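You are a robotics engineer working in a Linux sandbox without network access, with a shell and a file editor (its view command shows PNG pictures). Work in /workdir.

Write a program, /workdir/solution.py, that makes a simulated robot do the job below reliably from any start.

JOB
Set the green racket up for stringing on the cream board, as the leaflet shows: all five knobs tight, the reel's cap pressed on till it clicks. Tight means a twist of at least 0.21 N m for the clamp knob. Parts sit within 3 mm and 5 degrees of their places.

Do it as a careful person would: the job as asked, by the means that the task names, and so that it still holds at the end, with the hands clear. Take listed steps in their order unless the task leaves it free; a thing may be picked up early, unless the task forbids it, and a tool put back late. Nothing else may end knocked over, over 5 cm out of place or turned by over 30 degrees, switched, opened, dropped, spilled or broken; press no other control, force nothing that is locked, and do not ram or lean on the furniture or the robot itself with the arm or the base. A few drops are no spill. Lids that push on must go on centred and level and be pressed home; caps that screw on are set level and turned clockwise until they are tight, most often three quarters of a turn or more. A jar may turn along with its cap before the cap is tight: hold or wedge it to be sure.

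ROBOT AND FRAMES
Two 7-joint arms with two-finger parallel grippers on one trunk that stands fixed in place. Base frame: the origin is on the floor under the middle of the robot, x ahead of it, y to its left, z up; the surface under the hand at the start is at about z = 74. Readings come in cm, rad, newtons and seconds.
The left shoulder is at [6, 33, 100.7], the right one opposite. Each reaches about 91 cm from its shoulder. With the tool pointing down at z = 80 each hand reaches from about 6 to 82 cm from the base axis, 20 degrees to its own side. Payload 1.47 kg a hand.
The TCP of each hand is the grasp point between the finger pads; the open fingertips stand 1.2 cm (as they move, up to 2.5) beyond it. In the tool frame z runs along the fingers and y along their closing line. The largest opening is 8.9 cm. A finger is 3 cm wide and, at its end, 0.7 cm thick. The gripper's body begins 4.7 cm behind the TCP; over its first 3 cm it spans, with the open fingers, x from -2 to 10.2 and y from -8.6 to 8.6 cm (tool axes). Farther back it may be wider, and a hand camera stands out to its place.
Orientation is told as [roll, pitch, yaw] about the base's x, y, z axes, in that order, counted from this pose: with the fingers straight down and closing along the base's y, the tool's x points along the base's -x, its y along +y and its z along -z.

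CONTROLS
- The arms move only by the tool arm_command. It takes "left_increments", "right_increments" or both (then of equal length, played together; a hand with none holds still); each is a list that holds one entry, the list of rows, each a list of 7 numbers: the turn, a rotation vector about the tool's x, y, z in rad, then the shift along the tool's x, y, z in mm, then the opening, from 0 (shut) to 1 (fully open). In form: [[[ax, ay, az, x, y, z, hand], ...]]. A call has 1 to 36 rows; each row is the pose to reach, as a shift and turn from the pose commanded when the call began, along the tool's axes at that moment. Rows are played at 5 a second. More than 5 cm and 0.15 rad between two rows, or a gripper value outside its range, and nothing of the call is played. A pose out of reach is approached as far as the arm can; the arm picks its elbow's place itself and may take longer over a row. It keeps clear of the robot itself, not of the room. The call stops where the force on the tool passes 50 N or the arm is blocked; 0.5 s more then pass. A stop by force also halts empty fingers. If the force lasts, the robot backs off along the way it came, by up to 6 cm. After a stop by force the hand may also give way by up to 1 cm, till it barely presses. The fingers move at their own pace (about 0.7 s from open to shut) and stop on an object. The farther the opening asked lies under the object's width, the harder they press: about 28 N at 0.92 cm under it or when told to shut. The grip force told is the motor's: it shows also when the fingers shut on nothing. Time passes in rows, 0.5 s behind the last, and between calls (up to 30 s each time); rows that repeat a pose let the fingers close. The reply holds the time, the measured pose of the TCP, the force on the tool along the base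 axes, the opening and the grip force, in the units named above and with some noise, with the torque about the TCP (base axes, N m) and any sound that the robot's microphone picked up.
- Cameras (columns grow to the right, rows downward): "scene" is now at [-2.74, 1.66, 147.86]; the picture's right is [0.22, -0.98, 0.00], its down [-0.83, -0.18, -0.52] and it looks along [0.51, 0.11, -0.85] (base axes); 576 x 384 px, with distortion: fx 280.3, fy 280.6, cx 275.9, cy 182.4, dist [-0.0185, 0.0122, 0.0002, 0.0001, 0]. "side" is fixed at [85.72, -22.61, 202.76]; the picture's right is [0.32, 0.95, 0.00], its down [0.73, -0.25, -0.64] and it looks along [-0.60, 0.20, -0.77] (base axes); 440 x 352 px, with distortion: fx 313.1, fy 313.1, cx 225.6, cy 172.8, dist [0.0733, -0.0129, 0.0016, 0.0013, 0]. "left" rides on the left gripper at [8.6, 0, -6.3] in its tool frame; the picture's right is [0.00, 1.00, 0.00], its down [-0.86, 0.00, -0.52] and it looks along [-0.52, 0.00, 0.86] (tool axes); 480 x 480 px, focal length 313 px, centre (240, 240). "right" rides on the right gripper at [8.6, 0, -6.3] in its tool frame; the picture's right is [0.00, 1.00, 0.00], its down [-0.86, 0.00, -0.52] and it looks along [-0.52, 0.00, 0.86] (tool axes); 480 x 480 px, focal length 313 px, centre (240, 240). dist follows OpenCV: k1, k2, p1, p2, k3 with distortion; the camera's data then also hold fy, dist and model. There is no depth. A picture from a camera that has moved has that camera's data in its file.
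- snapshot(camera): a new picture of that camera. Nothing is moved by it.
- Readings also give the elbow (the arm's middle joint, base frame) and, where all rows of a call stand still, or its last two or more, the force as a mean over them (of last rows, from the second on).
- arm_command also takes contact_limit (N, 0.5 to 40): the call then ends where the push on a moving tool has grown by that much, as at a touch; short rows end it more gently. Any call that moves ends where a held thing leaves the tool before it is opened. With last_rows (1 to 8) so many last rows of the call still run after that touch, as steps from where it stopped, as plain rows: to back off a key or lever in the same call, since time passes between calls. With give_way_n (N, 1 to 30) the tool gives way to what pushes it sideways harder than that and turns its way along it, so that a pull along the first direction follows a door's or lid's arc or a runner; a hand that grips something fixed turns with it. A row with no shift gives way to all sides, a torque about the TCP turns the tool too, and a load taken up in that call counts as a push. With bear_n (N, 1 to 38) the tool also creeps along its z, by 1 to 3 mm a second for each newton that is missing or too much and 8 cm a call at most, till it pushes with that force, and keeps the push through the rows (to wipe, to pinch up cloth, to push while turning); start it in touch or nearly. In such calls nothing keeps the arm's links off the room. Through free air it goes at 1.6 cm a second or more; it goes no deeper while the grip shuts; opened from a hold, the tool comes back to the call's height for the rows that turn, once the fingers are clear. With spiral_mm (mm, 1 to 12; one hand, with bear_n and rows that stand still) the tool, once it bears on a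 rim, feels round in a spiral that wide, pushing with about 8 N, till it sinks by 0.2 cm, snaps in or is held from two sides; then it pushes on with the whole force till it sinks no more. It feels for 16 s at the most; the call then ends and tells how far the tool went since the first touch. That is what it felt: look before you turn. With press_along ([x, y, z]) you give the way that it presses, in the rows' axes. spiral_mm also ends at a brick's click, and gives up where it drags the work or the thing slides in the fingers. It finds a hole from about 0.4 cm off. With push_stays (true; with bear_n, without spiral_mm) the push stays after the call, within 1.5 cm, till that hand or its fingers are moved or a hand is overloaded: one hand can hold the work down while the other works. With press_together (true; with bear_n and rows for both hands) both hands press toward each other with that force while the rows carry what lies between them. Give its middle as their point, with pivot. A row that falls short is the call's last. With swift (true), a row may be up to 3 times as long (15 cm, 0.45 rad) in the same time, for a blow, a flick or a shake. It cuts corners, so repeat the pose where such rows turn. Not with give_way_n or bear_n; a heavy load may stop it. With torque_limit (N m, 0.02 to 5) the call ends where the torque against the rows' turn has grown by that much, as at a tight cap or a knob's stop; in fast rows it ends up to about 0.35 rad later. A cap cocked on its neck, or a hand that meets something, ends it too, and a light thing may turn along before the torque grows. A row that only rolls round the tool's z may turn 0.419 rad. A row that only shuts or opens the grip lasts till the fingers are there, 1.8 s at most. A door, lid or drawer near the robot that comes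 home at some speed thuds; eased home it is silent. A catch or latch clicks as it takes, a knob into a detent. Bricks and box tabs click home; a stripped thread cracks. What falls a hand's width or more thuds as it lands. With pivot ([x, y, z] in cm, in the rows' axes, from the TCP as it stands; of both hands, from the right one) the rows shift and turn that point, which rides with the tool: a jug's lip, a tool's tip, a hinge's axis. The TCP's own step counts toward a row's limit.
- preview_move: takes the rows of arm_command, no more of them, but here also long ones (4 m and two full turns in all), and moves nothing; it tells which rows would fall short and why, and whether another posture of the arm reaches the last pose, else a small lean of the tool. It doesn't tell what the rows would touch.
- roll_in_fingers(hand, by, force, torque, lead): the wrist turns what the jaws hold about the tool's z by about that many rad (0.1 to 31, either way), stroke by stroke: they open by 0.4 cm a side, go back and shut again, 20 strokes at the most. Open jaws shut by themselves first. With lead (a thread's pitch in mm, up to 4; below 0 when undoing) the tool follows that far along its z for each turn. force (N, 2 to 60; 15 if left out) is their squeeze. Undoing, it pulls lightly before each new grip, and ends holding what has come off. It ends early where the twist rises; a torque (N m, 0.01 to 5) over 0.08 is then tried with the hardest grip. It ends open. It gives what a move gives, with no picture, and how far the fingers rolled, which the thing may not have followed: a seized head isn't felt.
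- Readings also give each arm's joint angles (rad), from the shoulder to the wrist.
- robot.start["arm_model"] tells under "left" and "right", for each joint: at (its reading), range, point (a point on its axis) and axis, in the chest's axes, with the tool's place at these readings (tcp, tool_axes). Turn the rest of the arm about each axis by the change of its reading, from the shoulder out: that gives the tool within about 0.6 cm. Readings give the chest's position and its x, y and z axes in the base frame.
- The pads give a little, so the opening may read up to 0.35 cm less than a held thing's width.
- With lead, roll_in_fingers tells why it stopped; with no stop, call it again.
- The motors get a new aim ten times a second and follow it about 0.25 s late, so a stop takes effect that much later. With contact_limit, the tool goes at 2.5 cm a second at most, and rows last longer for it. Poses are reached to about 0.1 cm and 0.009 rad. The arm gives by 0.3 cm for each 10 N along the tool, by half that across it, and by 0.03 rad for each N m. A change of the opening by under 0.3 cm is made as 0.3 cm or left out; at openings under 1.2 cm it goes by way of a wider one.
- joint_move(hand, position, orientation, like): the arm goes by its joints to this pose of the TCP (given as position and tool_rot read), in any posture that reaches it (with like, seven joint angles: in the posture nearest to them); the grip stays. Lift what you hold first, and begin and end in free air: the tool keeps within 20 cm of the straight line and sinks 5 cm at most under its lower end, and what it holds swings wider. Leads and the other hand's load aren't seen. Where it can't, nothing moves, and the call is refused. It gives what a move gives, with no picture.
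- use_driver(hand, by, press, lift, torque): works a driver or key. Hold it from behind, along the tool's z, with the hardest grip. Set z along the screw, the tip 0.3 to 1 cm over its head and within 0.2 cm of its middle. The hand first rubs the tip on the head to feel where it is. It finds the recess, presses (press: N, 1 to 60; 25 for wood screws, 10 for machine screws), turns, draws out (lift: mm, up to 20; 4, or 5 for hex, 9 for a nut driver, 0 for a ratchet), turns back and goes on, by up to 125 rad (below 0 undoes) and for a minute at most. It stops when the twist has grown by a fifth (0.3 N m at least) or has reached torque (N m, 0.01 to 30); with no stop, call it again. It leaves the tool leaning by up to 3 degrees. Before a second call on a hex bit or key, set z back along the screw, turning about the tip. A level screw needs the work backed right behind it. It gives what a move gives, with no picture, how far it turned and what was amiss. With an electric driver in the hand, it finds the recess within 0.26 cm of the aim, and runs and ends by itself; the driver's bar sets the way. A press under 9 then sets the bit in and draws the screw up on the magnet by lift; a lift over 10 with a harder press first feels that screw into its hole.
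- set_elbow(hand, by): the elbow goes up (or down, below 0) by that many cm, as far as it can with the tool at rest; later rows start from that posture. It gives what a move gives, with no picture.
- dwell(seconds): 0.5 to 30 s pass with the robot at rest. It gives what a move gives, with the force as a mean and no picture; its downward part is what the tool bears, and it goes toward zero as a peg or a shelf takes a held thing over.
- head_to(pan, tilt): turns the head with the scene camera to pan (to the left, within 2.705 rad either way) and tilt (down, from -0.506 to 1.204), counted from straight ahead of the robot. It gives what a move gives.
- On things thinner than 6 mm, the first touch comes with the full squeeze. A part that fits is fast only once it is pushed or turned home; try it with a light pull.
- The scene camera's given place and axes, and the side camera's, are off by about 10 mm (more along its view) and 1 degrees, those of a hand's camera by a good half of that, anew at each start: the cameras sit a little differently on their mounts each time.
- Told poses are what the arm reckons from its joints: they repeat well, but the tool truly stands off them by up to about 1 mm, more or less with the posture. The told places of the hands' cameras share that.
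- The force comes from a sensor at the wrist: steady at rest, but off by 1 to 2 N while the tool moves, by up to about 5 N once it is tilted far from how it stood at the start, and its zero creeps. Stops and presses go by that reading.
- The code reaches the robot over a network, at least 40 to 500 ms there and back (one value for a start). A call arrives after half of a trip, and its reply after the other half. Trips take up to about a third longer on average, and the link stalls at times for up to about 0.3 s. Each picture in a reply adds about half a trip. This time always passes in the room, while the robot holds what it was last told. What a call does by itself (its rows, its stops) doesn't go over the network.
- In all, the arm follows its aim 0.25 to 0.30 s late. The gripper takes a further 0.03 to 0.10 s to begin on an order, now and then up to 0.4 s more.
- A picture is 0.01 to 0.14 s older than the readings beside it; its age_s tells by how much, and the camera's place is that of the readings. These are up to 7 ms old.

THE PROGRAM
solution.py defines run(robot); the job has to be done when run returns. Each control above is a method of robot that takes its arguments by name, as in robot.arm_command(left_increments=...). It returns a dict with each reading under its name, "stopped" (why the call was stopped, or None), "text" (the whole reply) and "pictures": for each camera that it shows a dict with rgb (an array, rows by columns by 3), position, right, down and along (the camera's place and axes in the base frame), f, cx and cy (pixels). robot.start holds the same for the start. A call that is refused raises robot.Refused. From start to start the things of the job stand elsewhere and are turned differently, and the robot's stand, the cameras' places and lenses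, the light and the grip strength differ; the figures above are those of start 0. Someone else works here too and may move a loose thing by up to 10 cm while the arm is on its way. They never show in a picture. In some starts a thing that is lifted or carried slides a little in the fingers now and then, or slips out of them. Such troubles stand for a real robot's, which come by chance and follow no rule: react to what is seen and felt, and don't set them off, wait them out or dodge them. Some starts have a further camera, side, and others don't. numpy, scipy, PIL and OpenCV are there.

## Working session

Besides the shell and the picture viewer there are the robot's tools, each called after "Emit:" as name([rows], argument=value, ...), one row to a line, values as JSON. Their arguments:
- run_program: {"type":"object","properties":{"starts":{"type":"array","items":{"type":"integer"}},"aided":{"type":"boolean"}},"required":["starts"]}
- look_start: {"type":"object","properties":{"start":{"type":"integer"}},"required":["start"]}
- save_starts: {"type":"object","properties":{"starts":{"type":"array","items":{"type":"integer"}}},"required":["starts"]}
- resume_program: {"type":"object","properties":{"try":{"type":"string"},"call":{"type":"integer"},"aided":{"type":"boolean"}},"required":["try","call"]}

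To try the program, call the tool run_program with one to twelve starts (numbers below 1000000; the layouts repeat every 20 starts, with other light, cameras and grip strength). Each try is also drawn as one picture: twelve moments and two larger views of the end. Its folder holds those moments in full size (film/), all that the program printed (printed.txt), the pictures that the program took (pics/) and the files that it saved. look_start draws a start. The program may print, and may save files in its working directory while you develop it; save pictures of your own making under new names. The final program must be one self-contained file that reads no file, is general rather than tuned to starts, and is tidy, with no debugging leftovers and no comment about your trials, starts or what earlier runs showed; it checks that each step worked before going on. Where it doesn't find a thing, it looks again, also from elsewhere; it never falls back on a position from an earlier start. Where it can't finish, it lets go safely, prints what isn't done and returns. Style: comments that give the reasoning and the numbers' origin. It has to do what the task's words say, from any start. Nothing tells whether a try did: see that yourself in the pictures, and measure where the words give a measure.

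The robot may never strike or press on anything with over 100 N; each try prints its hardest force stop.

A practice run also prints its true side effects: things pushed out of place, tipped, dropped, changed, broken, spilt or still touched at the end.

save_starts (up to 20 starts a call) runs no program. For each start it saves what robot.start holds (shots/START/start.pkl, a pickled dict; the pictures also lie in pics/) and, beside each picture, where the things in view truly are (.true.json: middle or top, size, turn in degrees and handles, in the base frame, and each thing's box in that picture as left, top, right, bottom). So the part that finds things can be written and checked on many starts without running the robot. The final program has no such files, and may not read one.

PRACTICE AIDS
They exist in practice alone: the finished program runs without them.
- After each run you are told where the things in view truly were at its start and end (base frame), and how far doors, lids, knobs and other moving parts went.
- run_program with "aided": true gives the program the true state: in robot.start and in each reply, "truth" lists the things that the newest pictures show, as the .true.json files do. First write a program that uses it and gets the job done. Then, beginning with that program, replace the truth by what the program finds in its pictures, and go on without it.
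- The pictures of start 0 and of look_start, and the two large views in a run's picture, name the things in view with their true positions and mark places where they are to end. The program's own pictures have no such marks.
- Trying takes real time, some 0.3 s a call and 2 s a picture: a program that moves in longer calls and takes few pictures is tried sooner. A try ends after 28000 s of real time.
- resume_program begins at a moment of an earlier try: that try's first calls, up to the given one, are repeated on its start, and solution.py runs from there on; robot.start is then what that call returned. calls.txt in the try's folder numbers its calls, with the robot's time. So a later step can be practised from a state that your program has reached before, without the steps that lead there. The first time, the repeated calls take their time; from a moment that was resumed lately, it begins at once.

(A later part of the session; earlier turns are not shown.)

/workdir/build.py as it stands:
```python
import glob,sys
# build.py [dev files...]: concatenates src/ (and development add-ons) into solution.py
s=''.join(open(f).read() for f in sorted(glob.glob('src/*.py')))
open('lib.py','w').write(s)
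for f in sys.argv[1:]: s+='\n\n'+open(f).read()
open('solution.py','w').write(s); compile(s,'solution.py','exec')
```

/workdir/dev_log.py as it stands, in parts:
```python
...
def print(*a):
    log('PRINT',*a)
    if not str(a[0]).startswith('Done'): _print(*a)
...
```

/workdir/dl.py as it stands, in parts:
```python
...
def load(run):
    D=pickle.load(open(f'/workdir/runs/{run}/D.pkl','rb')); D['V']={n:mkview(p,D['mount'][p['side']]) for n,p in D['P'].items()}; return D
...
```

Emit:
run_program(starts=[202,204,207,208,211,216], aided=true)

```text
start 202: the program crashed; ended at 0 s after 0 calls; force stops 0; side effects: none; picture: runs/021_start202/film.png
truly, at the start (base frame, cm): stringing board middle [46.5, 18.0, 78.3], turned -90.0 degrees; part-strung racket middle [64.9, -3.4, 77.1], turned -91.0 degrees; frame post middle [48.3, -14.1, 77.1], turned -90.0 degrees; clamp pad middle [36.7, -15.2, 75.3], turned -139.0 degrees; frame post middle [48.3, -19.9, 77.1], turned -90.0 degrees; clamp pad middle [33.2, -33.1, 75.2], turned 55.0 degrees; frame post middle [48.3, -25.7, 77.1], turned -90.0 degrees; clamp pad middle [34.5, -25.3, 75.3], turned -180.0 degrees; frame post middle [48.2, -33.0, 77.1], turned -111.0 degrees; clamp pad middle [48.3, -43.8, 74.5], turned 161.0 degrees; shaft saddle middle [42.7, 49.4, 76.2], turned 172.0 degrees; shaft bar middle [63.3, 58.5, 75.4], turned -88.0 degrees; string reel middle [43.8, 66.4, 75.5], turned -74.0 degrees; brake ring middle [48.8, 48.2, 74.4], turned -79.0 degrees; clamp knob middle [42.5, -11.3, 75.7], turned -10.0 degrees; clamp knob middle [42.5, -19.9, 75.7], turned 90.0 degrees
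truly, at the end (base frame, cm): stringing board middle [46.5, 18.0, 78.3], turned -90.0 degrees; part-strung racket middle [64.9, -3.4, 77.1], turned -91.0 degrees; frame post middle [48.3, -14.1, 77.1], turned -90.0 degrees; clamp pad middle [36.7, -15.2, 75.3], turned -139.0 degrees; frame post middle [48.3, -19.9, 77.1], turned -90.0 degrees; clamp pad middle [33.2, -33.1, 75.2], turned 55.0 degrees; frame post middle [48.3, -25.7, 77.1], turned -90.0 degrees; clamp pad middle [34.5, -25.3, 75.3], turned -180.0 degrees; frame post middle [48.2, -33.0, 77.1], turned -111.0 degrees; clamp pad middle [48.3, -43.8, 74.5], turned 161.0 degrees; shaft saddle middle [42.7, 49.4, 76.2], turned 172.0 degrees; shaft bar middle [63.3, 58.5, 75.4], turned -88.0 degrees; string reel middle [43.8, 66.4, 75.5], turned -74.0 degrees; brake ring middle [48.8, 48.2, 74.4], turned -79.0 degrees; clamp knob middle [42.5, -11.3, 75.7], turned -10.0 degrees; clamp knob middle [42.5, -19.9, 75.7], turned 90.0 degrees
Traceback (most recent call last):
  File "solution.py", line 2265, in <module>
    _bring,_lay=Hands.bring,Hands.lay_racket
                            ^^^^^^^^^^^^^^^^
AttributeError: type object 'Hands' has no attribute 'lay_racket'

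start 204: the program crashed; ended at 0 s after 0 calls; force stops 0; side effects: none; picture: runs/021_start204/film.png
truly, at the start (base frame, cm): stringing board middle [35.3, 23.1, 78.3], turned -89.0 degrees; part-strung racket middle [56.0, 2.9, 77.1], turned -90.0 degrees; frame post middle [38.0, -8.1, 77.1], turned -86.0 degrees; clamp pad middle [26.5, -8.9, 75.3], turned -86.0 degrees; frame post middle [31.4, -31.9, 76.3], turned -26.0 degrees; clamp pad middle [26.9, -14.7, 75.3], turned -86.0 degrees; frame post middle [39.6, -31.7, 76.3], turned -17.0 degrees; clamp pad middle [26.0, -22.2, 75.3], turned 144.0 degrees; frame post middle [39.3, -25.5, 77.1], turned -86.0 degrees; clamp pad middle [25.0, -28.7, 75.3], turned -42.0 degrees; shaft saddle middle [28.6, 67.1, 76.2], turned -47.0 degrees; shaft bar middle [52.5, 63.0, 75.4], turned -90.0 degrees; string reel middle [32.2, 56.6, 75.5], turned 15.0 degrees; brake ring middle [36.2, 72.8, 74.4], turned -117.0 degrees; clamp knob middle [32.3, -8.5, 75.7], turned 94.0 degrees; clamp knob middle [32.7, -14.3, 75.7], turned 94.0 degrees
truly, at the end (base frame, cm): stringing board middle [35.3, 23.1, 78.3], turned -89.0 degrees; part-strung racket middle [56.0, 2.9, 77.1], turned -90.0 degrees; frame post middle [38.0, -8.1, 77.1], turned -86.0 degrees; clamp pad middle [26.5, -8.9, 75.3], turned -86.0 degrees; frame post middle [31.4, -31.9, 76.3], turned -26.0 degrees; clamp pad middle [26.9, -14.7, 75.3], turned -86.0 degrees; frame post middle [39.6, -31.7, 76.3], turned -17.0 degrees; clamp pad middle [26.0, -22.2, 75.3], turned 144.0 degrees; frame post middle [39.3, -25.5, 77.1], turned -86.0 degrees; clamp pad middle [25.0, -28.7, 75.3], turned -42.0 degrees; shaft saddle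 middle [28.6, 67.1, 76.2], turned -47.0 degrees; shaft bar middle [52.5, 63.0, 75.4], turned -90.0 degrees; string reel middle [32.2, 56.6, 75.5], turned 15.0 degrees; brake ring middle [36.2, 72.8, 74.4], turned -117.0 degrees; clamp knob middle [32.3, -8.5, 75.7], turned 94.0 degrees; clamp knob middle [32.7, -14.3, 75.7], turned 94.0 degrees
Traceback (most recent call last):
  File "solution.py", line 2265, in <module>
    _bring,_lay=Hands.bring,Hands.lay_racket
                            ^^^^^^^^^^^^^^^^
AttributeError: type object 'Hands' has no attribute 'lay_racket'

start 207: the program crashed; ended at 0 s after 0 calls; force stops 0; side effects: none; picture: runs/021_start207/film.png
truly, at the start (base frame, cm): stringing board middle [35.8, 29.3, 78.3], turned -91.0 degrees; part-strung racket middle [54.3, 7.5, 77.1], turned -90.0 degrees; frame post middle [37.5, -5.0, 77.1], turned -94.0 degrees; clamp pad middle [24.8, -1.4, 75.3], turned -37.0 degrees; frame post middle [37.1, -10.7, 77.1], turned -94.0 degrees; clamp pad middle [30.3, -31.0, 74.5], turned -51.0 degrees; frame post middle [36.8, -16.5, 77.1], turned -94.0 degrees; clamp pad middle [26.0, -10.8, 75.3], turned 163.0 degrees; frame post middle [37.3, -23.5, 77.1], turned 161.0 degrees; clamp pad middle [24.8, -21.5, 75.3], turned -94.0 degrees; shaft saddle middle [35.6, 78.3, 76.2], turned 12.0 degrees; shaft bar middle [52.5, 68.0, 75.4], turned -90.0 degrees; string reel middle [44.0, 60.4, 76.3], turned -168.0 degrees; brake ring middle [55.3, 73.5, 75.2], turned -133.0 degrees; clamp knob middle [31.7, -4.6, 75.7], turned 86.0 degrees; clamp knob middle [31.4, -10.3, 75.7], turned 86.0 degrees
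truly, at the end (base frame, cm): stringing board middle [35.8, 29.3, 78.3], turned -91.0 degrees; part-strung racket middle [54.3, 7.5, 77.1], turned -90.0 degrees; frame post middle [37.5, -5.0, 77.1], turned -94.0 degrees; clamp pad middle [24.8, -1.4, 75.3], turned -37.0 degrees; frame post middle [37.1, -10.7, 77.1], turned -94.0 degrees; clamp pad middle [30.3, -31.0, 74.5], turned -51.0 degrees; frame post middle [36.8, -16.5, 77.1], turned -94.0 degrees; clamp pad middle [26.0, -10.8, 75.3], turned 163.0 degrees; frame post middle [37.3, -23.5, 77.1], turned 161.0 degrees; clamp pad middle [24.8, -21.5, 75.3], turned -94.0 degrees; shaft saddle middle [35.6, 78.3, 76.2], turned 12.0 degrees; shaft bar middle [52.5, 68.0, 75.4], turned -90.0 degrees; string reel middle [44.0, 60.4, 76.3], turned -168.0 degrees; brake ring middle [55.3, 73.5, 75.2], turned -133.0 degrees; clamp knob middle [31.7, -4.6, 75.7], turned 86.0 degrees; clamp knob middle [31.4, -10.3, 75.7], turned 86.0 degrees
Traceback (most recent call last):
  File "solution.py", line 2265, in <module>
    _bring,_lay=Hands.bring,Hands.lay_racket
                            ^^^^^^^^^^^^^^^^
AttributeError: type object 'Hands' has no attribute 'lay_racket'

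start 208: the program crashed; ended at 0 s after 0 calls; force stops 0; side effects: none; picture: runs/021_start208/film.png
truly, at the start (base frame, cm): stringing board middle [46.5, 28.0, 78.3], turned -90.0 degrees; part-strung racket middle [66.0, 7.9, 77.1], turned -90.0 degrees; frame post middle [48.3, -4.1, 77.1], turned -90.0 degrees; clamp pad middle [36.8, -29.9, 74.5], turned 12.0 degrees; frame post middle [50.6, -10.1, 77.1], turned -134.0 degrees; clamp pad middle [34.1, -4.9, 75.3], turned 92.0 degrees; frame post middle [48.3, -15.7, 77.1], turned -90.0 degrees; clamp pad middle [59.7, -29.2, 74.5], turned -107.0 degrees; frame post middle [48.3, -21.5, 77.1], turned -90.0 degrees; clamp pad middle [36.7, -21.5, 75.3], turned -90.0 degrees; shaft saddle middle [62.5, 77.5, 77.0], turned 48.0 degrees; shaft bar middle [61.8, 67.8, 75.4], turned -88.0 degrees; string reel middle [42.5, 61.5, 75.5], turned -113.0 degrees; brake ring middle [63.0, 46.3, 74.4], turned -72.0 degrees; clamp knob middle [43.0, -2.1, 75.7], turned -153.0 degrees; clamp knob middle [42.5, -9.9, 75.7], turned 90.0 degrees
truly, at the end (base frame, cm): stringing board middle [46.5, 28.0, 78.3], turned -90.0 degrees; part-strung racket middle [66.0, 7.9, 77.1], turned -90.0 degrees; frame post middle [48.3, -4.1, 77.1], turned -90.0 degrees; clamp pad middle [36.8, -29.9, 74.5], turned 12.0 degrees; frame post middle [50.6, -10.1, 77.1], turned -134.0 degrees; clamp pad middle [34.1, -4.9, 75.3], turned 92.0 degrees; frame post middle [48.3, -15.7, 77.1], turned -90.0 degrees; clamp pad middle [59.7, -29.2, 74.5], turned -107.0 degrees; frame post middle [48.3, -21.5, 77.1], turned -90.0 degrees; clamp pad middle [36.7, -21.5, 75.3], turned -90.0 degrees; shaft saddle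 middle [62.5, 77.5, 77.0], turned 48.0 degrees; shaft bar middle [61.8, 67.8, 75.4], turned -88.0 degrees; string reel middle [42.5, 61.5, 75.5], turned -113.0 degrees; brake ring middle [63.0, 46.3, 74.4], turned -72.0 degrees; clamp knob middle [43.0, -2.1, 75.7], turned -153.0 degrees; clamp knob middle [42.5, -9.9, 75.7], turned 90.0 degrees
Traceback (most recent call last):
  File "solution.py", line 2265, in <module>
    _bring,_lay=Hands.bring,Hands.lay_racket
                            ^^^^^^^^^^^^^^^^
AttributeError: type object 'Hands' has no attribute 'lay_racket'

start 211: the program crashed; ended at 0 s after 0 calls; force stops 0; side effects: none; picture: runs/021_start211/film.png
truly, at the start (base frame, cm): stringing board middle [61.1, 13.6, 78.3], turned -90.0 degrees; part-strung racket middle [81.0, -7.1, 77.1], turned -90.0 degrees; frame post middle [63.6, -18.1, 77.1], turned -90.0 degrees; clamp pad middle [52.0, -18.0, 75.3], turned -90.0 degrees; frame post middle [68.0, -25.5, 76.8], turned -95.0 degrees; clamp pad middle [52.0, -23.8, 75.3], turned -90.0 degrees; frame post middle [63.5, -29.7, 77.1], turned -90.0 degrees; clamp pad middle [52.9, -50.8, 74.5], turned 60.0 degrees; frame post middle [64.5, -41.8, 76.3], turned -81.0 degrees; clamp pad middle [51.2, -30.1, 75.3], turned -167.0 degrees; shaft saddle middle [57.5, 60.2, 76.2], turned -81.0 degrees; shaft bar middle [77.5, 53.0, 75.4], turned -90.0 degrees; string reel middle [57.4, 46.2, 75.5], turned -13.0 degrees; brake ring middle [61.4, 53.1, 74.4], turned -155.0 degrees; clamp knob middle [57.8, -18.0, 75.7], turned 90.0 degrees; clamp knob middle [57.8, -23.8, 75.7], turned 90.0 degrees
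truly, at the end (base frame, cm): stringing board middle [61.1, 13.6, 78.3], turned -90.0 degrees; part-strung racket middle [81.0, -7.1, 77.1], turned -90.0 degrees; frame post middle [63.6, -18.1, 77.1], turned -90.0 degrees; clamp pad middle [52.0, -18.0, 75.3], turned -90.0 degrees; frame post middle [68.0, -25.5, 76.8], turned -95.0 degrees; clamp pad middle [52.0, -23.8, 75.3], turned -90.0 degrees; frame post middle [63.5, -29.7, 77.1], turned -90.0 degrees; clamp pad middle [52.9, -50.8, 74.5], turned 60.0 degrees; frame post middle [64.5, -41.8, 76.3], turned -81.0 degrees; clamp pad middle [51.2, -30.1, 75.3], turned -167.0 degrees; shaft saddle middle [57.5, 60.2, 76.2], turned -81.0 degrees; shaft bar middle [77.5, 53.0, 75.4], turned -90.0 degrees; string reel middle [57.4, 46.2, 75.5], turned -13.0 degrees; brake ring middle [61.4, 53.1, 74.4], turned -155.0 degrees; clamp knob middle [57.8, -18.0, 75.7], turned 90.0 degrees; clamp knob middle [57.8, -23.8, 75.7], turned 90.0 degrees
Traceback (most recent call last):
  File "solution.py", line 2265, in <module>
    _bring,_lay=Hands.bring,Hands.lay_racket
                            ^^^^^^^^^^^^^^^^
AttributeError: type object 'Hands' has no attribute 'lay_racket'

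start 216: the program crashed; ended at 0 s after 0 calls; force stops 0; side effects: none; picture: runs/021_start216/film.png
truly, at the start (base frame, cm): stringing board middle [46.8, 22.3, 78.3], turned -90.0 degrees; part-strung racket middle [66.0, 2.9, 77.1], turned -90.0 degrees; frame post middle [48.3, -9.1, 77.1], turned -90.0 degrees; clamp pad middle [35.1, -29.1, 75.3], turned -163.0 degrees; frame post middle [48.3, -14.9, 77.1], turned -90.0 degrees; clamp pad middle [33.2, -10.5, 75.2], turned -111.0 degrees; frame post middle [40.8, -8.3, 77.1], turned -164.0 degrees; clamp pad middle [37.4, -22.5, 75.3], turned 86.0 degrees; frame post middle [55.0, -30.6, 75.6], turned -103.0 degrees; clamp pad middle [37.4, -37.5, 74.5], turned -166.0 degrees; shaft saddle middle [40.2, 53.8, 76.2], turned 115.0 degrees; shaft bar middle [63.2, 66.0, 75.4], turned -85.0 degrees; string reel middle [57.3, 57.8, 76.3], turned -85.0 degrees; brake ring middle [64.1, 40.8, 74.4], turned -6.0 degrees; clamp knob middle [45.4, -31.9, 74.9], turned 68.0 degrees; clamp knob middle [42.5, -14.9, 75.7], turned 90.0 degrees
truly, at the end (base frame, cm): stringing board middle [46.8, 22.3, 78.3], turned -90.0 degrees; part-strung racket middle [66.0, 2.9, 77.1], turned -90.0 degrees; frame post middle [48.3, -9.1, 77.1], turned -90.0 degrees; clamp pad middle [35.1, -29.1, 75.3], turned -163.0 degrees; frame post middle [48.3, -14.9, 77.1], turned -90.0 degrees; clamp pad middle [33.2, -10.5, 75.2], turned -111.0 degrees; frame post middle [40.8, -8.3, 77.1], turned -164.0 degrees; clamp pad middle [37.4, -22.5, 75.3], turned 86.0 degrees; frame post middle [55.0, -30.6, 75.6], turned -103.0 degrees; clamp pad middle [37.4, -37.5, 74.5], turned -166.0 degrees;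 shaft saddle middle [40.2, 53.8, 76.2], turned 115.0 degrees; shaft bar middle [63.2, 66.0, 75.4], turned -85.0 degrees; string reel middle [57.3, 57.8, 76.3], turned -85.0 degrees; brake ring middle [64.1, 40.8, 74.4], turned -6.0 degrees; clamp knob middle [45.4, -31.9, 74.9], turned 68.0 degrees; clamp knob middle [42.5, -14.9, 75.7], turned 90.0 degrees
Traceback (most recent call last):
  File "solution.py", line 2265, in <module>
    _bring,_lay=Hands.bring,Hands.lay_racket
                            ^^^^^^^^^^^^^^^^
AttributeError: type object 'Hands' has no attribute 'lay_racket'
```

```bash
cd /workdir && sed -i 's/Hands.lay_racket/Job.lay_racket/g' dev_drop.py && python3 build.py dev_log.py dev_drop.py && cat > chk.sh <<'EOF'
mkdir -p /tmp/x_start5 && cd /tmp/x_start5 && cp /workdir/solution.py . && python3 -c "
import runpy,pickle
g=runpy.run_path('solution.py')
class R: start=pickle.load(open('/workdir/shots/5/start.pkl','rb')); Refused=ValueError
j=g['Job'](R()); print('ok',len(j.to_do),[s.name[:2] for s,_ in j.to_do])"
EOF
bash chk.sh
```

```text
ok 14 ['po', 'po', 'po', 'po', 'sa', 'ra', 'ba', 'pa', 'pa', 'kn', 'kn', 're', 'ri', 'ca']
```

```bash
cd /workdir; ls; ls runs | tail -20; wc -l src/* solution.py; cat dev_drop.py; cat chk.sh
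```

```text
benches
build.py
cal0.pkl
cal1.pkl
chk.sh
crop.py
dev_collect.py
dev_drop.py
dev_ins.py
dev_log.py
dev_nip.py
dev_phys.py
dev_x.py
dl.py
e1.py
e2.py
e3.py
e4.py
e5.py
e6.py
ed.py
ex0.py
ex1.py
ex2.py
g1.py
g2.py
g3.py
g4.py
g5.py
g6.py
g7.py
geo.py
kin.py
lib.py
lib_old.py
mock.py
mont.py
o1.txt
o2.txt
pics
q1.py
q10.py
q11.py
q12.py
q13.py
q14.py
q15.py
q16.py
q17.py
q18.py
q19.py
q2.py
q3.py
q4.py
q5.py
q6.py
q7.py
q8.py
q9.py
runs
shots
solution.py
src
start0
t1.py
tr.py
tr.txt
truth.pkl
v
019_start12
019_start2
019_start3
020_start101
020_start105
020_start106
020_start109
020_start113
020_start114
020_start115
020_start116
020_start117
020_start118
020_start119
021_start202
021_start204
021_start207
021_start208
021_start211
021_start216
    96 src/10_base.py
   137 src/15_view.py
   222 src/20_arm.py
   119 src/30_board.py
   154 src/40_shapes.py
   238 src/45_seeing.py
   169 src/50_bench.py
   215 src/60_plan.py
   173 src/70_crew.py
   284 src/80_handling.py
   352 src/90_job.py
  2283 solution.py
  4442 total
RNG=np.random.default_rng(int(os.getcwd().split('start')[-1])); DROPPED=set()
def drop(self,arm,goal):
    sh=self.load.shape; DROPPED.add(sh.name); a=arm.pose; way=(goal@inverse(self.load.pose)-a)[:3,3]*(1,1,0)*RNG.uniform(.2,.95)
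    n=max(int(np.linalg.norm(way)/3)+1,3); n=min(n,30)
    arm.play([shift(*way*(i+1)/n)@a for i in range(n)],[0.]*(n-1)+[min(self.held_width+1.5,8.9)])
    log('DROP',sh.name,self.load_pose(arm)[:3,3]); arm.rest(); arm.set_fingers(0.)
    raise Trouble(f'a {sh.name} was dropped on purpose')
_bring,_lay=Hands.bring,Job.lay_racket
def bring(self,arm,goal,h):
    if self.load.shape.name not in DROPPED: drop(self,arm,goal)
    return _bring(self,arm,goal,h)
def lay(self,arm,seat,o):
    if 'racket' not in DROPPED: arm.glide(self.aloft(arm,seat@inverse(self.load.pose)),2.5) if 0 else None; drop(self,arm,seat)
    return _lay(self,arm,seat,o)
Hands.bring,Job.lay_racket=bring,lay
def trim(r,s,*a): s.to_do=[x for i,x in enumerate(s.to_do) if i not in (9,10,12,13,14)]
wrapm(Job,'__init__',trim)
Job.tighten=lambda *a:None
_persist=Job.persist
def persist(self,step,tries,recover):
    try: return _persist(self,step,min(tries,5),recover)
    except Trouble as t:
        if not self.to_do or self.to_do[0][0] in (POST,SADDLE,REEL,RING): raise
        print('GAVE UP',self.to_do[0][0].name,t); self.withdraw()
        if self.to_do[0][0] is RACKET: raise
Job.persist=persist
mkdir -p /tmp/x_start5 && cd /tmp/x_start5 && cp /workdir/solution.py . && python3 -c "
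import runpy,pickle
g=runpy.run_path('solution.py')
class R: start=pickle.load(open('/workdir/shots/5/start.pkl','rb')); Refused=ValueError
j=g['Job'](R()); print('ok',len(j.to_do),[s.name[:2] for s,_ in j.to_do])"
```

```bash
cd /workdir; cat src/10_base.py src/15_view.py src/20_arm.py
```

```text
"""Sets the racket up for stringing on the board, in the order of the leaflet.

Lengths are in cm and angles in rad. A pose is a 4 x 4 matrix into the base frame. All seeing is
done with the two hand cameras: each is first calibrated on the outline printed on the board, and
the parts are then found by fitting their shapes to the edges in several pictures.
"""
import collections
import contextlib
import copy
import functools
import itertools

import cv2
import numpy as np
from scipy.optimize import least_squares
from scipy.spatial.transform import Rotation

UP = np.array([0.0, 0.0, 1.0])


class Trouble(Exception):
    """A step did not work as planned; the caller may look again and repeat it."""


# ---------------------------------------------------------------------------------- poses

def shift(x=0.0, y=0.0, z=0.0):
    pose = np.eye(4)
    pose[:3, 3] = x, y, z
    return pose


def turn(x=0.0, y=0.0, z=0.0):
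    """The pose that turns by this rotation vector."""
    pose = np.eye(4)
    pose[:3, :3] = cv2.Rodrigues(np.array([x, y, z], float))[0]
    return pose


def inverse(pose):
    return np.linalg.inv(pose)


def apply(pose, points):
    return np.asarray(points, float) @ pose[:3, :3].T + pose[:3, 3]


def rotation_vector(pose):
    return Rotation.from_matrix(pose[:3, :3]).as_rotvec()


def placed(pose, point):
    """The same orientation at another place."""
    result = pose.copy()
    result[:3, 3] = point
    return result


def raised(pose, height):
    return shift(z=height) @ pose


def gap(first, second):
    """The distance and the angle between two poses."""
    between = inverse(first) @ second
    return np.linalg.norm(between[:3, 3]), np.linalg.norm(rotation_vector(between))


def blend(first, second, share):
    between = inverse(first) @ second
    return first @ shift(*(between[:3, 3] * share)) @ turn(*(rotation_vector(between) * share))


def tilt(pose):
    return np.arccos(np.clip(pose[2, 2], -1, 1))


def heading(vector):
    return np.arctan2(vector[1], vector[0])


def wrap(angle):
    return (angle + np.pi) % (2 * np.pi) - np.pi


def unit(vectors):
    return vectors / np.maximum(np.linalg.norm(vectors, axis=-1, keepdims=True), 1e-9)


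def grid(*axes):
    """All combinations of the values along these axes, one in each row."""
    return np.stack(np.meshgrid(*axes, indexing="ij"), -1).reshape(-1, len(axes))


def span(low, high, step):
    return np.linspace(low, high, int(np.ceil(abs(high - low) / step - 1e-6)) + 1)


# --------------------------------------------------------------------------- the cameras

# From the data sheet: the camera sits beside the fingers and leans 0.5437 towards them.
CAMERA_MOUNT = shift(8.6, 0, -6.3) @ turn(y=-0.5437) @ turn(z=np.pi / 2)
FAINT_EDGE = 0.025      # a change of brightness for each pixel that just stands out of the grain


def sample(image, pixels):
    """The image's values at these (column, row) positions, which may have any shape."""
    shape = pixels.shape[:-1]
    flat = pixels.reshape(-1, 2).astype(np.float32)
    count, width = len(flat), 1024          # remap takes no more than 32767 in a row or column
    flat = np.vstack([flat, np.zeros((width - count % width, 2), np.float32)]).reshape(-1, width, 2)
    values = cv2.remap(image, flat, None, cv2.INTER_LINEAR)
    return values.reshape(-1, *image.shape[2:])[:count].reshape(shape + image.shape[2:])


def grown(mask, pixels):
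    disc = cv2.getStructuringElement(cv2.MORPH_ELLIPSE, (2 * pixels + 1,) * 2)
    return cv2.dilate(mask.astype(np.uint8), disc) > 0


class View:
    """A picture of a hand camera, and where it was taken from."""

    def __init__(self, arm, picture):
        self.rgb, self.focal = picture["rgb"], picture["f"]
        self.centre = np.array([picture["cx"], picture["cy"]]) - 0.5    # to pixel indices
        # The picture's axes are told more finely than the tool's angles. The place is taken from
        # the TCP's reading, so that what is seen lies in the frame in which the arm is steered.
        told = np.eye(4)
        axes = np.transpose([picture["right"], picture["down"], picture["along"]])
        told[:3, :3] = Rotation.from_matrix(axes).as_matrix()
        self.tool = placed(told @ inverse(CAMERA_MOUNT), arm.pose[:3, 3])
        self.camera = self.tool @ arm.mount
        self.opening = min(arm.width, FULL_OPENING)
        self.fields = {}

    @property
    def eye(self):
        return self.camera[:3, 3]

    def project(self, points):
        local = (points - self.eye) @ self.camera[:3, :3]
        return local[..., :2] / np.maximum(local[..., 2:], 1e-3) * self.focal + self.centre

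    def rays(self, pixels):
        flat = (np.asarray(pixels, float) - self.centre) / self.focal
        return unit(np.concatenate([flat, np.ones_like(flat[..., :1])], -1) @ self.camera[:3, :3].T)

    def on_level(self, pixels, height):
        rays = self.rays(pixels)
        return self.eye + rays * (height - self.eye[2]) / np.minimum(rays[..., 2:], -1e-3)

    def scale(self, point):
        """Pixels for each cm at this point."""
        return self.focal / max((point - self.eye) @ self.camera[:3, 2], 3.0)

    def sees(self, points):
        return sample(self.free, self.project(np.asarray(points, float))) > 0.9

    def across(self, points, tangents):
        """The pixels of points on an edge, and the edge's normals in the picture."""
        pixels = self.project(points)
        along = unit(self.project(points + 1e-3 * tangents) - pixels)
        return pixels, along[:, ::-1] * (1, -1)

    def silhouette(self, points):
        """The pixels that a convex body with these points covers."""
        mask = np.zeros(self.rgb.shape[:2], np.uint8)
        pixels = self.project(points[(points - self.eye) @ self.camera[:3, 2] > 0.5])
        if len(pixels):
            cv2.fillConvexPoly(mask, cv2.convexHull(np.clip(pixels, -4e3, 4e3).astype(np.int32)), 1)
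        return mask > 0

    def hide(self, points):
        """Leaves out of account what lies behind this convex body."""
        self.free[grown(self.silhouette(points), 3)] = 0

    def free(self):
        """1 where the picture shows the room, 0 at its border and on the camera's own fingers."""
        mask = np.any([self.silhouette(apply(self.tool, grid(*zip(low, high))))
                       for low, high, _ in hand_blocks(self.opening)[:8]], axis=0)
        mask[[0, -1]] = mask[:, [0, -1]] = True
        return (~grown(mask, 5)).astype(np.float32)

    def balanced(self):
        """The colours as shares of those of the table and the board, which fill most of any
        picture. This takes out the exposure and the colour cast. Where pale things are
        overexposed their hue is lost: such pixels are left out, and then count as white."""
        colours = cv2.GaussianBlur(self.rgb, (0, 0), 0.7).astype(np.float32)
        glaring = (colours.max(2) > 248) & (colours.min(2) > 170)
        some = colours[::4, ::4][self.free[::4, ::4] > 0]
        pale = some[some.min(1) >= np.percentile(some.min(1), 65)]
        if (pale.max(1) > 248).mean() > 0.3:
            some = some[some.max(1) <= 248]
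            pale = some[some.min(1) >= np.percentile(some.min(1), 80)] if len(some) else pale
        colours /= np.maximum(np.median(pale, axis=0), 1)
        colours[glaring] = colours[glaring].mean(1, keepdims=True)
        return colours

    def hsv(self):
        return cv2.cvtColor(self.balanced, cv2.COLOR_RGB2HSV)

    def print_lines(self):
        """How much darker than its surroundings a pixel is, within pale areas only."""
        grey = np.log(self.rgb.astype(np.float32).mean(2) + 8)
        ridges = cv2.GaussianBlur(grey, (0, 0), 3) - cv2.GaussianBlur(grey, (0, 0), 0.7)
        smooth = cv2.medianBlur(self.hsv, 5)
        return ridges * self.free * ~grown((smooth[..., 1] > 0.25) | (smooth[..., 2] < 0.35), 4)

    def smooth(self):
        return cv2.GaussianBlur(self.rgb.astype(np.float32), (0, 0), 0.6)

    def directions(self):
        """Along each edge, the cosine and sine of twice its normal's angle; elsewhere zero."""
        logs = np.log(self.smooth + 12)
        right, down = (cv2.Sobel(logs, -1, *order) / 8 for order in ((1, 0), (0, 1)))
        doubled = np.dstack([(right ** 2 - down ** 2).mean(2), (2 * right * down).mean(2)])
        strength = np.sqrt(np.linalg.norm(doubled, axis=2)) + 1e-6
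        crest = (strength / cv2.dilate(strength, np.ones((3, 3)))) ** 6
        return doubled * (crest * self.free / (strength ** 2 + FAINT_EDGE ** 2))[..., None]

    def edge_field(self, blur):
        """The directions spread over `blur` pixels, scaled so that a lone edge reads about 1."""
        blur = 1.4 ** round(np.log(max(blur, 1)) / np.log(1.4))
        if blur not in self.fields:
            self.fields[blur] = cv2.GaussianBlur(self.directions, (0, 0), blur) * np.float32(1.8 * blur)
        return self.fields[blur]


# ------------------------------------------------------------------------------- the arms

FULL_OPENING = 8.9
POINTING_DOWN = np.diag([-1.0, 1.0, -1.0, 1.0])     # the tool's pose at roll = pitch = yaw = 0
ROW_SHIFT, ROW_TURN, MOST_ROWS = 4.5, 0.14, 36      # a little under the limits of arm_command


def tip_reach(opening):
    """How far the fingertips stand beyond the TCP: they swing on parallel links 5.5 long."""
    return np.sqrt(5.5 ** 2 - (opening / 2 - 0.9) ** 2) - 2.97


def hand_blocks(opening):
    """The hand as boxes (low corner, high corner) in the tool frame, with the spacing at which
    each is sampled. The sizes are from the data sheet and from pictures of the other hand."""
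    inner, tip = opening / 2, tip_reach(opening)
    knuckle = min(inner + 5.0, 8.7)
    finger = [((-1.5, inner, tip - 1.0), (1.5, inner + 0.7, tip), 0.25),
              ((-1.5, inner, tip - 4.0), (1.5, inner + 1.35, tip - 1.0), 0.35),
              ((-1.5, inner, -4.7), (1.5, inner + 2.6, tip - 4.0), 0.6),
              ((-1.5, inner + 2.6, -7.5), (1.5, knuckle, tip - 5.2), 0.8)]
    other = [((a[0], -b[1], a[2]), (b[0], -a[1], b[2]), step) for a, b, step in finger]
    return finger + other + [
        ((-1.5, -1.5, -4.7), (1.5, 1.5, -2.2), 0.4),        # what a stud meets between the fingers
        ((-2.8, -5.3, -7.7), (2.8, 5.3, -4.7), 0.8),        # palm
        ((-3.8, -5.3, -15.0), (3.8, 5.3, -7.7), 1.0),       # motor
        ((-5.9, -2.5, -12.0), (-3.3, 2.5, -8.2), 0.8),      # plug box
        ((7.8, -2.3, -9.7), (11.0, 2.3, -5.6), 0.8),        # camera
        ((-4.8, -4.8, -26.0), (4.8, 4.8, -15.0), 2.0)]      # wrist


def box_surface(low, high, step):
    points = grid(*(span(a, b, step) for a, b in zip(low, high)))
    return points[(np.isclose(points, low) | np.isclose(points, high)).any(1)]


@functools.lru_cache(maxsize=None)
def hand_points(opening):
    return np.vstack([box_surface(*block) for block in hand_blocks(opening)])


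@functools.lru_cache(maxsize=None)
def hand_corners(opening):
    return np.vstack([grid(*zip(low, high)) for low, high, _ in hand_blocks(opening)])


class Link:
    """The robot with its newest readings."""

    def __init__(self, robot):
        self.robot, self.readings = robot, robot.start
        self.has_clicked = False        # whether the microphone has picked up a snap

    def call(self, control, **arguments):
        try:
            self.readings = getattr(self.robot, control)(**arguments)
        except self.robot.Refused as refusal:
            raise Trouble(f"{control} was refused: {refusal}") from refusal
        self.has_clicked |= "snap" in str(self.readings.get("heard"))
        return self.readings


class Arm:
    def __init__(self, link, side):
        self.link, self.side = link, side
        start = link.robot.start
        model, chest = start["arm_model"][side], np.eye(4)
        chest[:3, :3], chest[:3, 3] = np.transpose(start["chest axes"]), start["chest position"]
        self.pivots = apply(chest, model["point"])
        self.axes = unit(np.array(model["axis"]) @ chest[:3, :3].T)
        self.known_joints, self.limits = np.array(model["at"]), np.array(model["range"])
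        self.known_pose = shift(*apply(chest, model["tcp"]))
        self.known_pose[:3, :3] = Rotation.from_matrix(
            chest[:3, :3] @ np.transpose(model["tool_axes"])).as_matrix()
        self.shoulder = self.pivots[0]
        self.opening = FULL_OPENING     # as last asked for
        self.mount = CAMERA_MOUNT       # the camera in the tool frame
        self.board = None               # the board's pose as this arm reckons it

    def reading(self, name):
        return np.array(self.link.readings[f"{self.side}_{name}"])

    @property
    def pose(self):
        pose = shift(*self.reading("position"))
        pose[:3, :3] = Rotation.from_euler("xyz", self.reading("tool_rot")).as_matrix()
        return pose @ POINTING_DOWN

    @property
    def width(self):
        return float(self.reading("grip_width"))

    @property
    def joints(self):
        return self.reading("joint angles")

    def forward(self, joints):
        """The tool's pose at these joint angles, with a point and the direction of each axis."""
        chain, pivots, axes = np.eye(4), [], []
        for pivot, axis, angle in zip(self.pivots, self.axes, joints - self.known_joints):
            pivots.append(apply(chain, pivot))
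            axes.append(chain[:3, :3] @ axis)
            step = turn(*(axis * angle))
            step[:3, 3] = pivot - step[:3, :3] @ pivot
            chain = chain @ step
        return chain @ self.known_pose, np.array(pivots), np.array(axes)

    def posture(self, pose, spare=0.0):
        """Joint angles for a pose, or None where it is not in reach with `spare` cm to spare.

        The third joint is kept at zero: the elbow then stands above the line from shoulder to
        wrist, clear of the table and of the other arm."""
        wrist = apply(pose, (0, 0, -24.7)) - self.shoulder      # the tool is 24.7 from the wrist
        if not 18.8 + spare < np.linalg.norm(wrist) < 72.2 - spare:     # 72.5 with the arm stretched
            return None
        joints = np.array([self.axes[0, 2] * heading(wrist), 0.2, 0, 1.6, 0, 1.3, 0])
        now, _, axes = self.forward(joints)
        joints[6] = np.arctan2(np.cross(now[:3, 0], pose[:3, 0]) @ axes[6], now[:3, 0] @ pose[:3, 0])
        free = [0, 1, 3, 4, 5, 6]
        for _ in range(20):
            now, pivots, axes = self.forward(joints)
            error = np.r_[pose[:3, 3] - now[:3, 3], 20 * rotation_vector(pose @ inverse(now))]
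            if np.linalg.norm(error) < 0.03:
                joints[6] = wrap(joints[6])
                margin = 0.08 + 0.07 * spare
                inside = (joints > self.limits[:, 0] + margin) & (joints < self.limits[:, 1] - margin)
                # The elbow is straight at 0.4 and the wrist at 0: both are singular there.
                return joints if inside.all() and joints[3] > 0.55 + margin and joints[5] > 0.2 + margin else None
            slope = np.c_[np.cross(axes, now[:3, 3] - pivots), 20 * axes][free]
            step = np.linalg.solve(slope @ slope.T + 0.3 * np.eye(6), slope @ error)
            joints[free] += step * min(1.0, 0.5 / np.abs(step).max())
        return None

    def play(self, poses, openings=None, **options):
        """Plays rows that lead through these poses, and returns the reply."""
        back = inverse(self.pose)
        openings = [self.opening] * len(poses) if openings is None else openings
        rows = [[*map(float, rotation_vector(back @ pose)), *map(float, 10 * (back @ pose)[:3, 3]),
                 float(min(opening / FULL_OPENING, 1.0))] for pose, opening in zip(poses, openings)]
        self.opening = openings[-1]
        return self.link.call("arm_command", **{f"{self.side}_increments": [rows]}, **options)

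    def line(self, goal, step=ROW_SHIFT, **options):
        """Moves straight towards the goal. Tells whether something stopped the move."""
        start = self.pose
        distance, angle = gap(start, goal)
        count = int(max(min(distance / step, MOST_ROWS - 1), angle / ROW_TURN)) + 1
        poses = [blend(start, goal, (i + 1) / count) for i in range(count)]
        return self.play(poses, **options)["stopped"] is not None

    def glide(self, goal, step=ROW_SHIFT, **options):
        """A straight move through free air, which has to arrive."""
        if gap(self.pose, goal)[0] < 0.15 and gap(self.pose, goal)[1] < 0.01:
            return
        for _ in range(2):
            if self.line(goal, step, **options):
                break
            distance, angle = gap(self.pose, goal)
            if distance < 0.5 and angle < 0.03:
                return
        raise Trouble(f"the {self.side} arm was held up on its way")

    def settle(self, goal, within=0.04, within_angle=0.01):
        """Friction in the joints leaves the tool up to 1 mm short: small steps take that out."""
        self.glide(goal)
        for _ in range(4):
            error = goal[:3, 3] - self.pose[:3, 3]
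            if np.hypot(*error[:2]) < within and abs(error[2]) < 2 * within and gap(self.pose, goal)[1] < within_angle:
                return
            self.line(goal)

    def feel(self, goal, step=0.4, force=6.0):
        """A slow straight move that ends at a touch. Tells whether it was ended so."""
        return self.line(goal, step, contact_limit=force)

    def bear(self, force, rows, **options):
        """Presses straight down with this force, and returns the reply."""
        return self.play([self.pose] * rows, bear_n=force, press_along=(-self.pose[2, :3]).tolist(), **options)

    def spin(self, angle, step, point, **options):
        """Turns the tool about the vertical through a point, anticlockwise from above, by at most
        `step` in a row. Tells whether something stopped the move."""
        axis, pivot = self.pose[2, :3], apply(inverse(self.pose), point)
        if step > ROW_TURN:     # such rows may only roll round the tool's own axis
            axis = np.array([0.0, 0.0, -1.0])
        else:
            options["pivot"] = pivot.tolist()
        rows = [[*map(float, axis * turned), 0.0, 0.0, 0.0, float(self.opening / FULL_OPENING)]
                for turned in span(0, angle, step)[1:]]
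        return self.link.call("arm_command", **{f"{self.side}_increments": [rows]}, **options)["stopped"] is not None

    def swing(self, goal, joints, splits=3):
        """A move by the joints, which also puts the elbow back in its place. The robot refuses one
        in which the tool strays far from the straight line: that is made in two halves."""
        angles = Rotation.from_matrix((goal @ POINTING_DOWN)[:3, :3]).as_euler("xyz")
        try:
            reply = self.link.call("joint_move", hand=self.side, position=goal[:3, 3].tolist(),
                                   orientation=angles.tolist(), like=joints.tolist())
        except Trouble:
            if not splits:
                raise
            halfway = (self.joints + joints) / 2
            self.swing(self.forward(halfway)[0], halfway, splits - 1)
            self.swing(goal, joints, splits - 1)
            return
        distance, angle = gap(self.pose, goal)
        if reply["stopped"] or distance > 1.0 or angle > 0.05:
            raise Trouble(f"the {self.side} arm was held up on its way")

    def set_fingers(self, opening):
        """The first row lasts till the fingers are there; the second lets the grip firm up."""
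        self.play([self.pose] * 2, [opening] * 2)

    def rest(self):
        """Stands still for a moment, after which force and torque read true."""
        self.link.call("dwell", seconds=0.5)

    def picture(self):
        self.rest()
        return View(self, self.link.robot.snapshot(camera=self.side)["pictures"][self.side])
```

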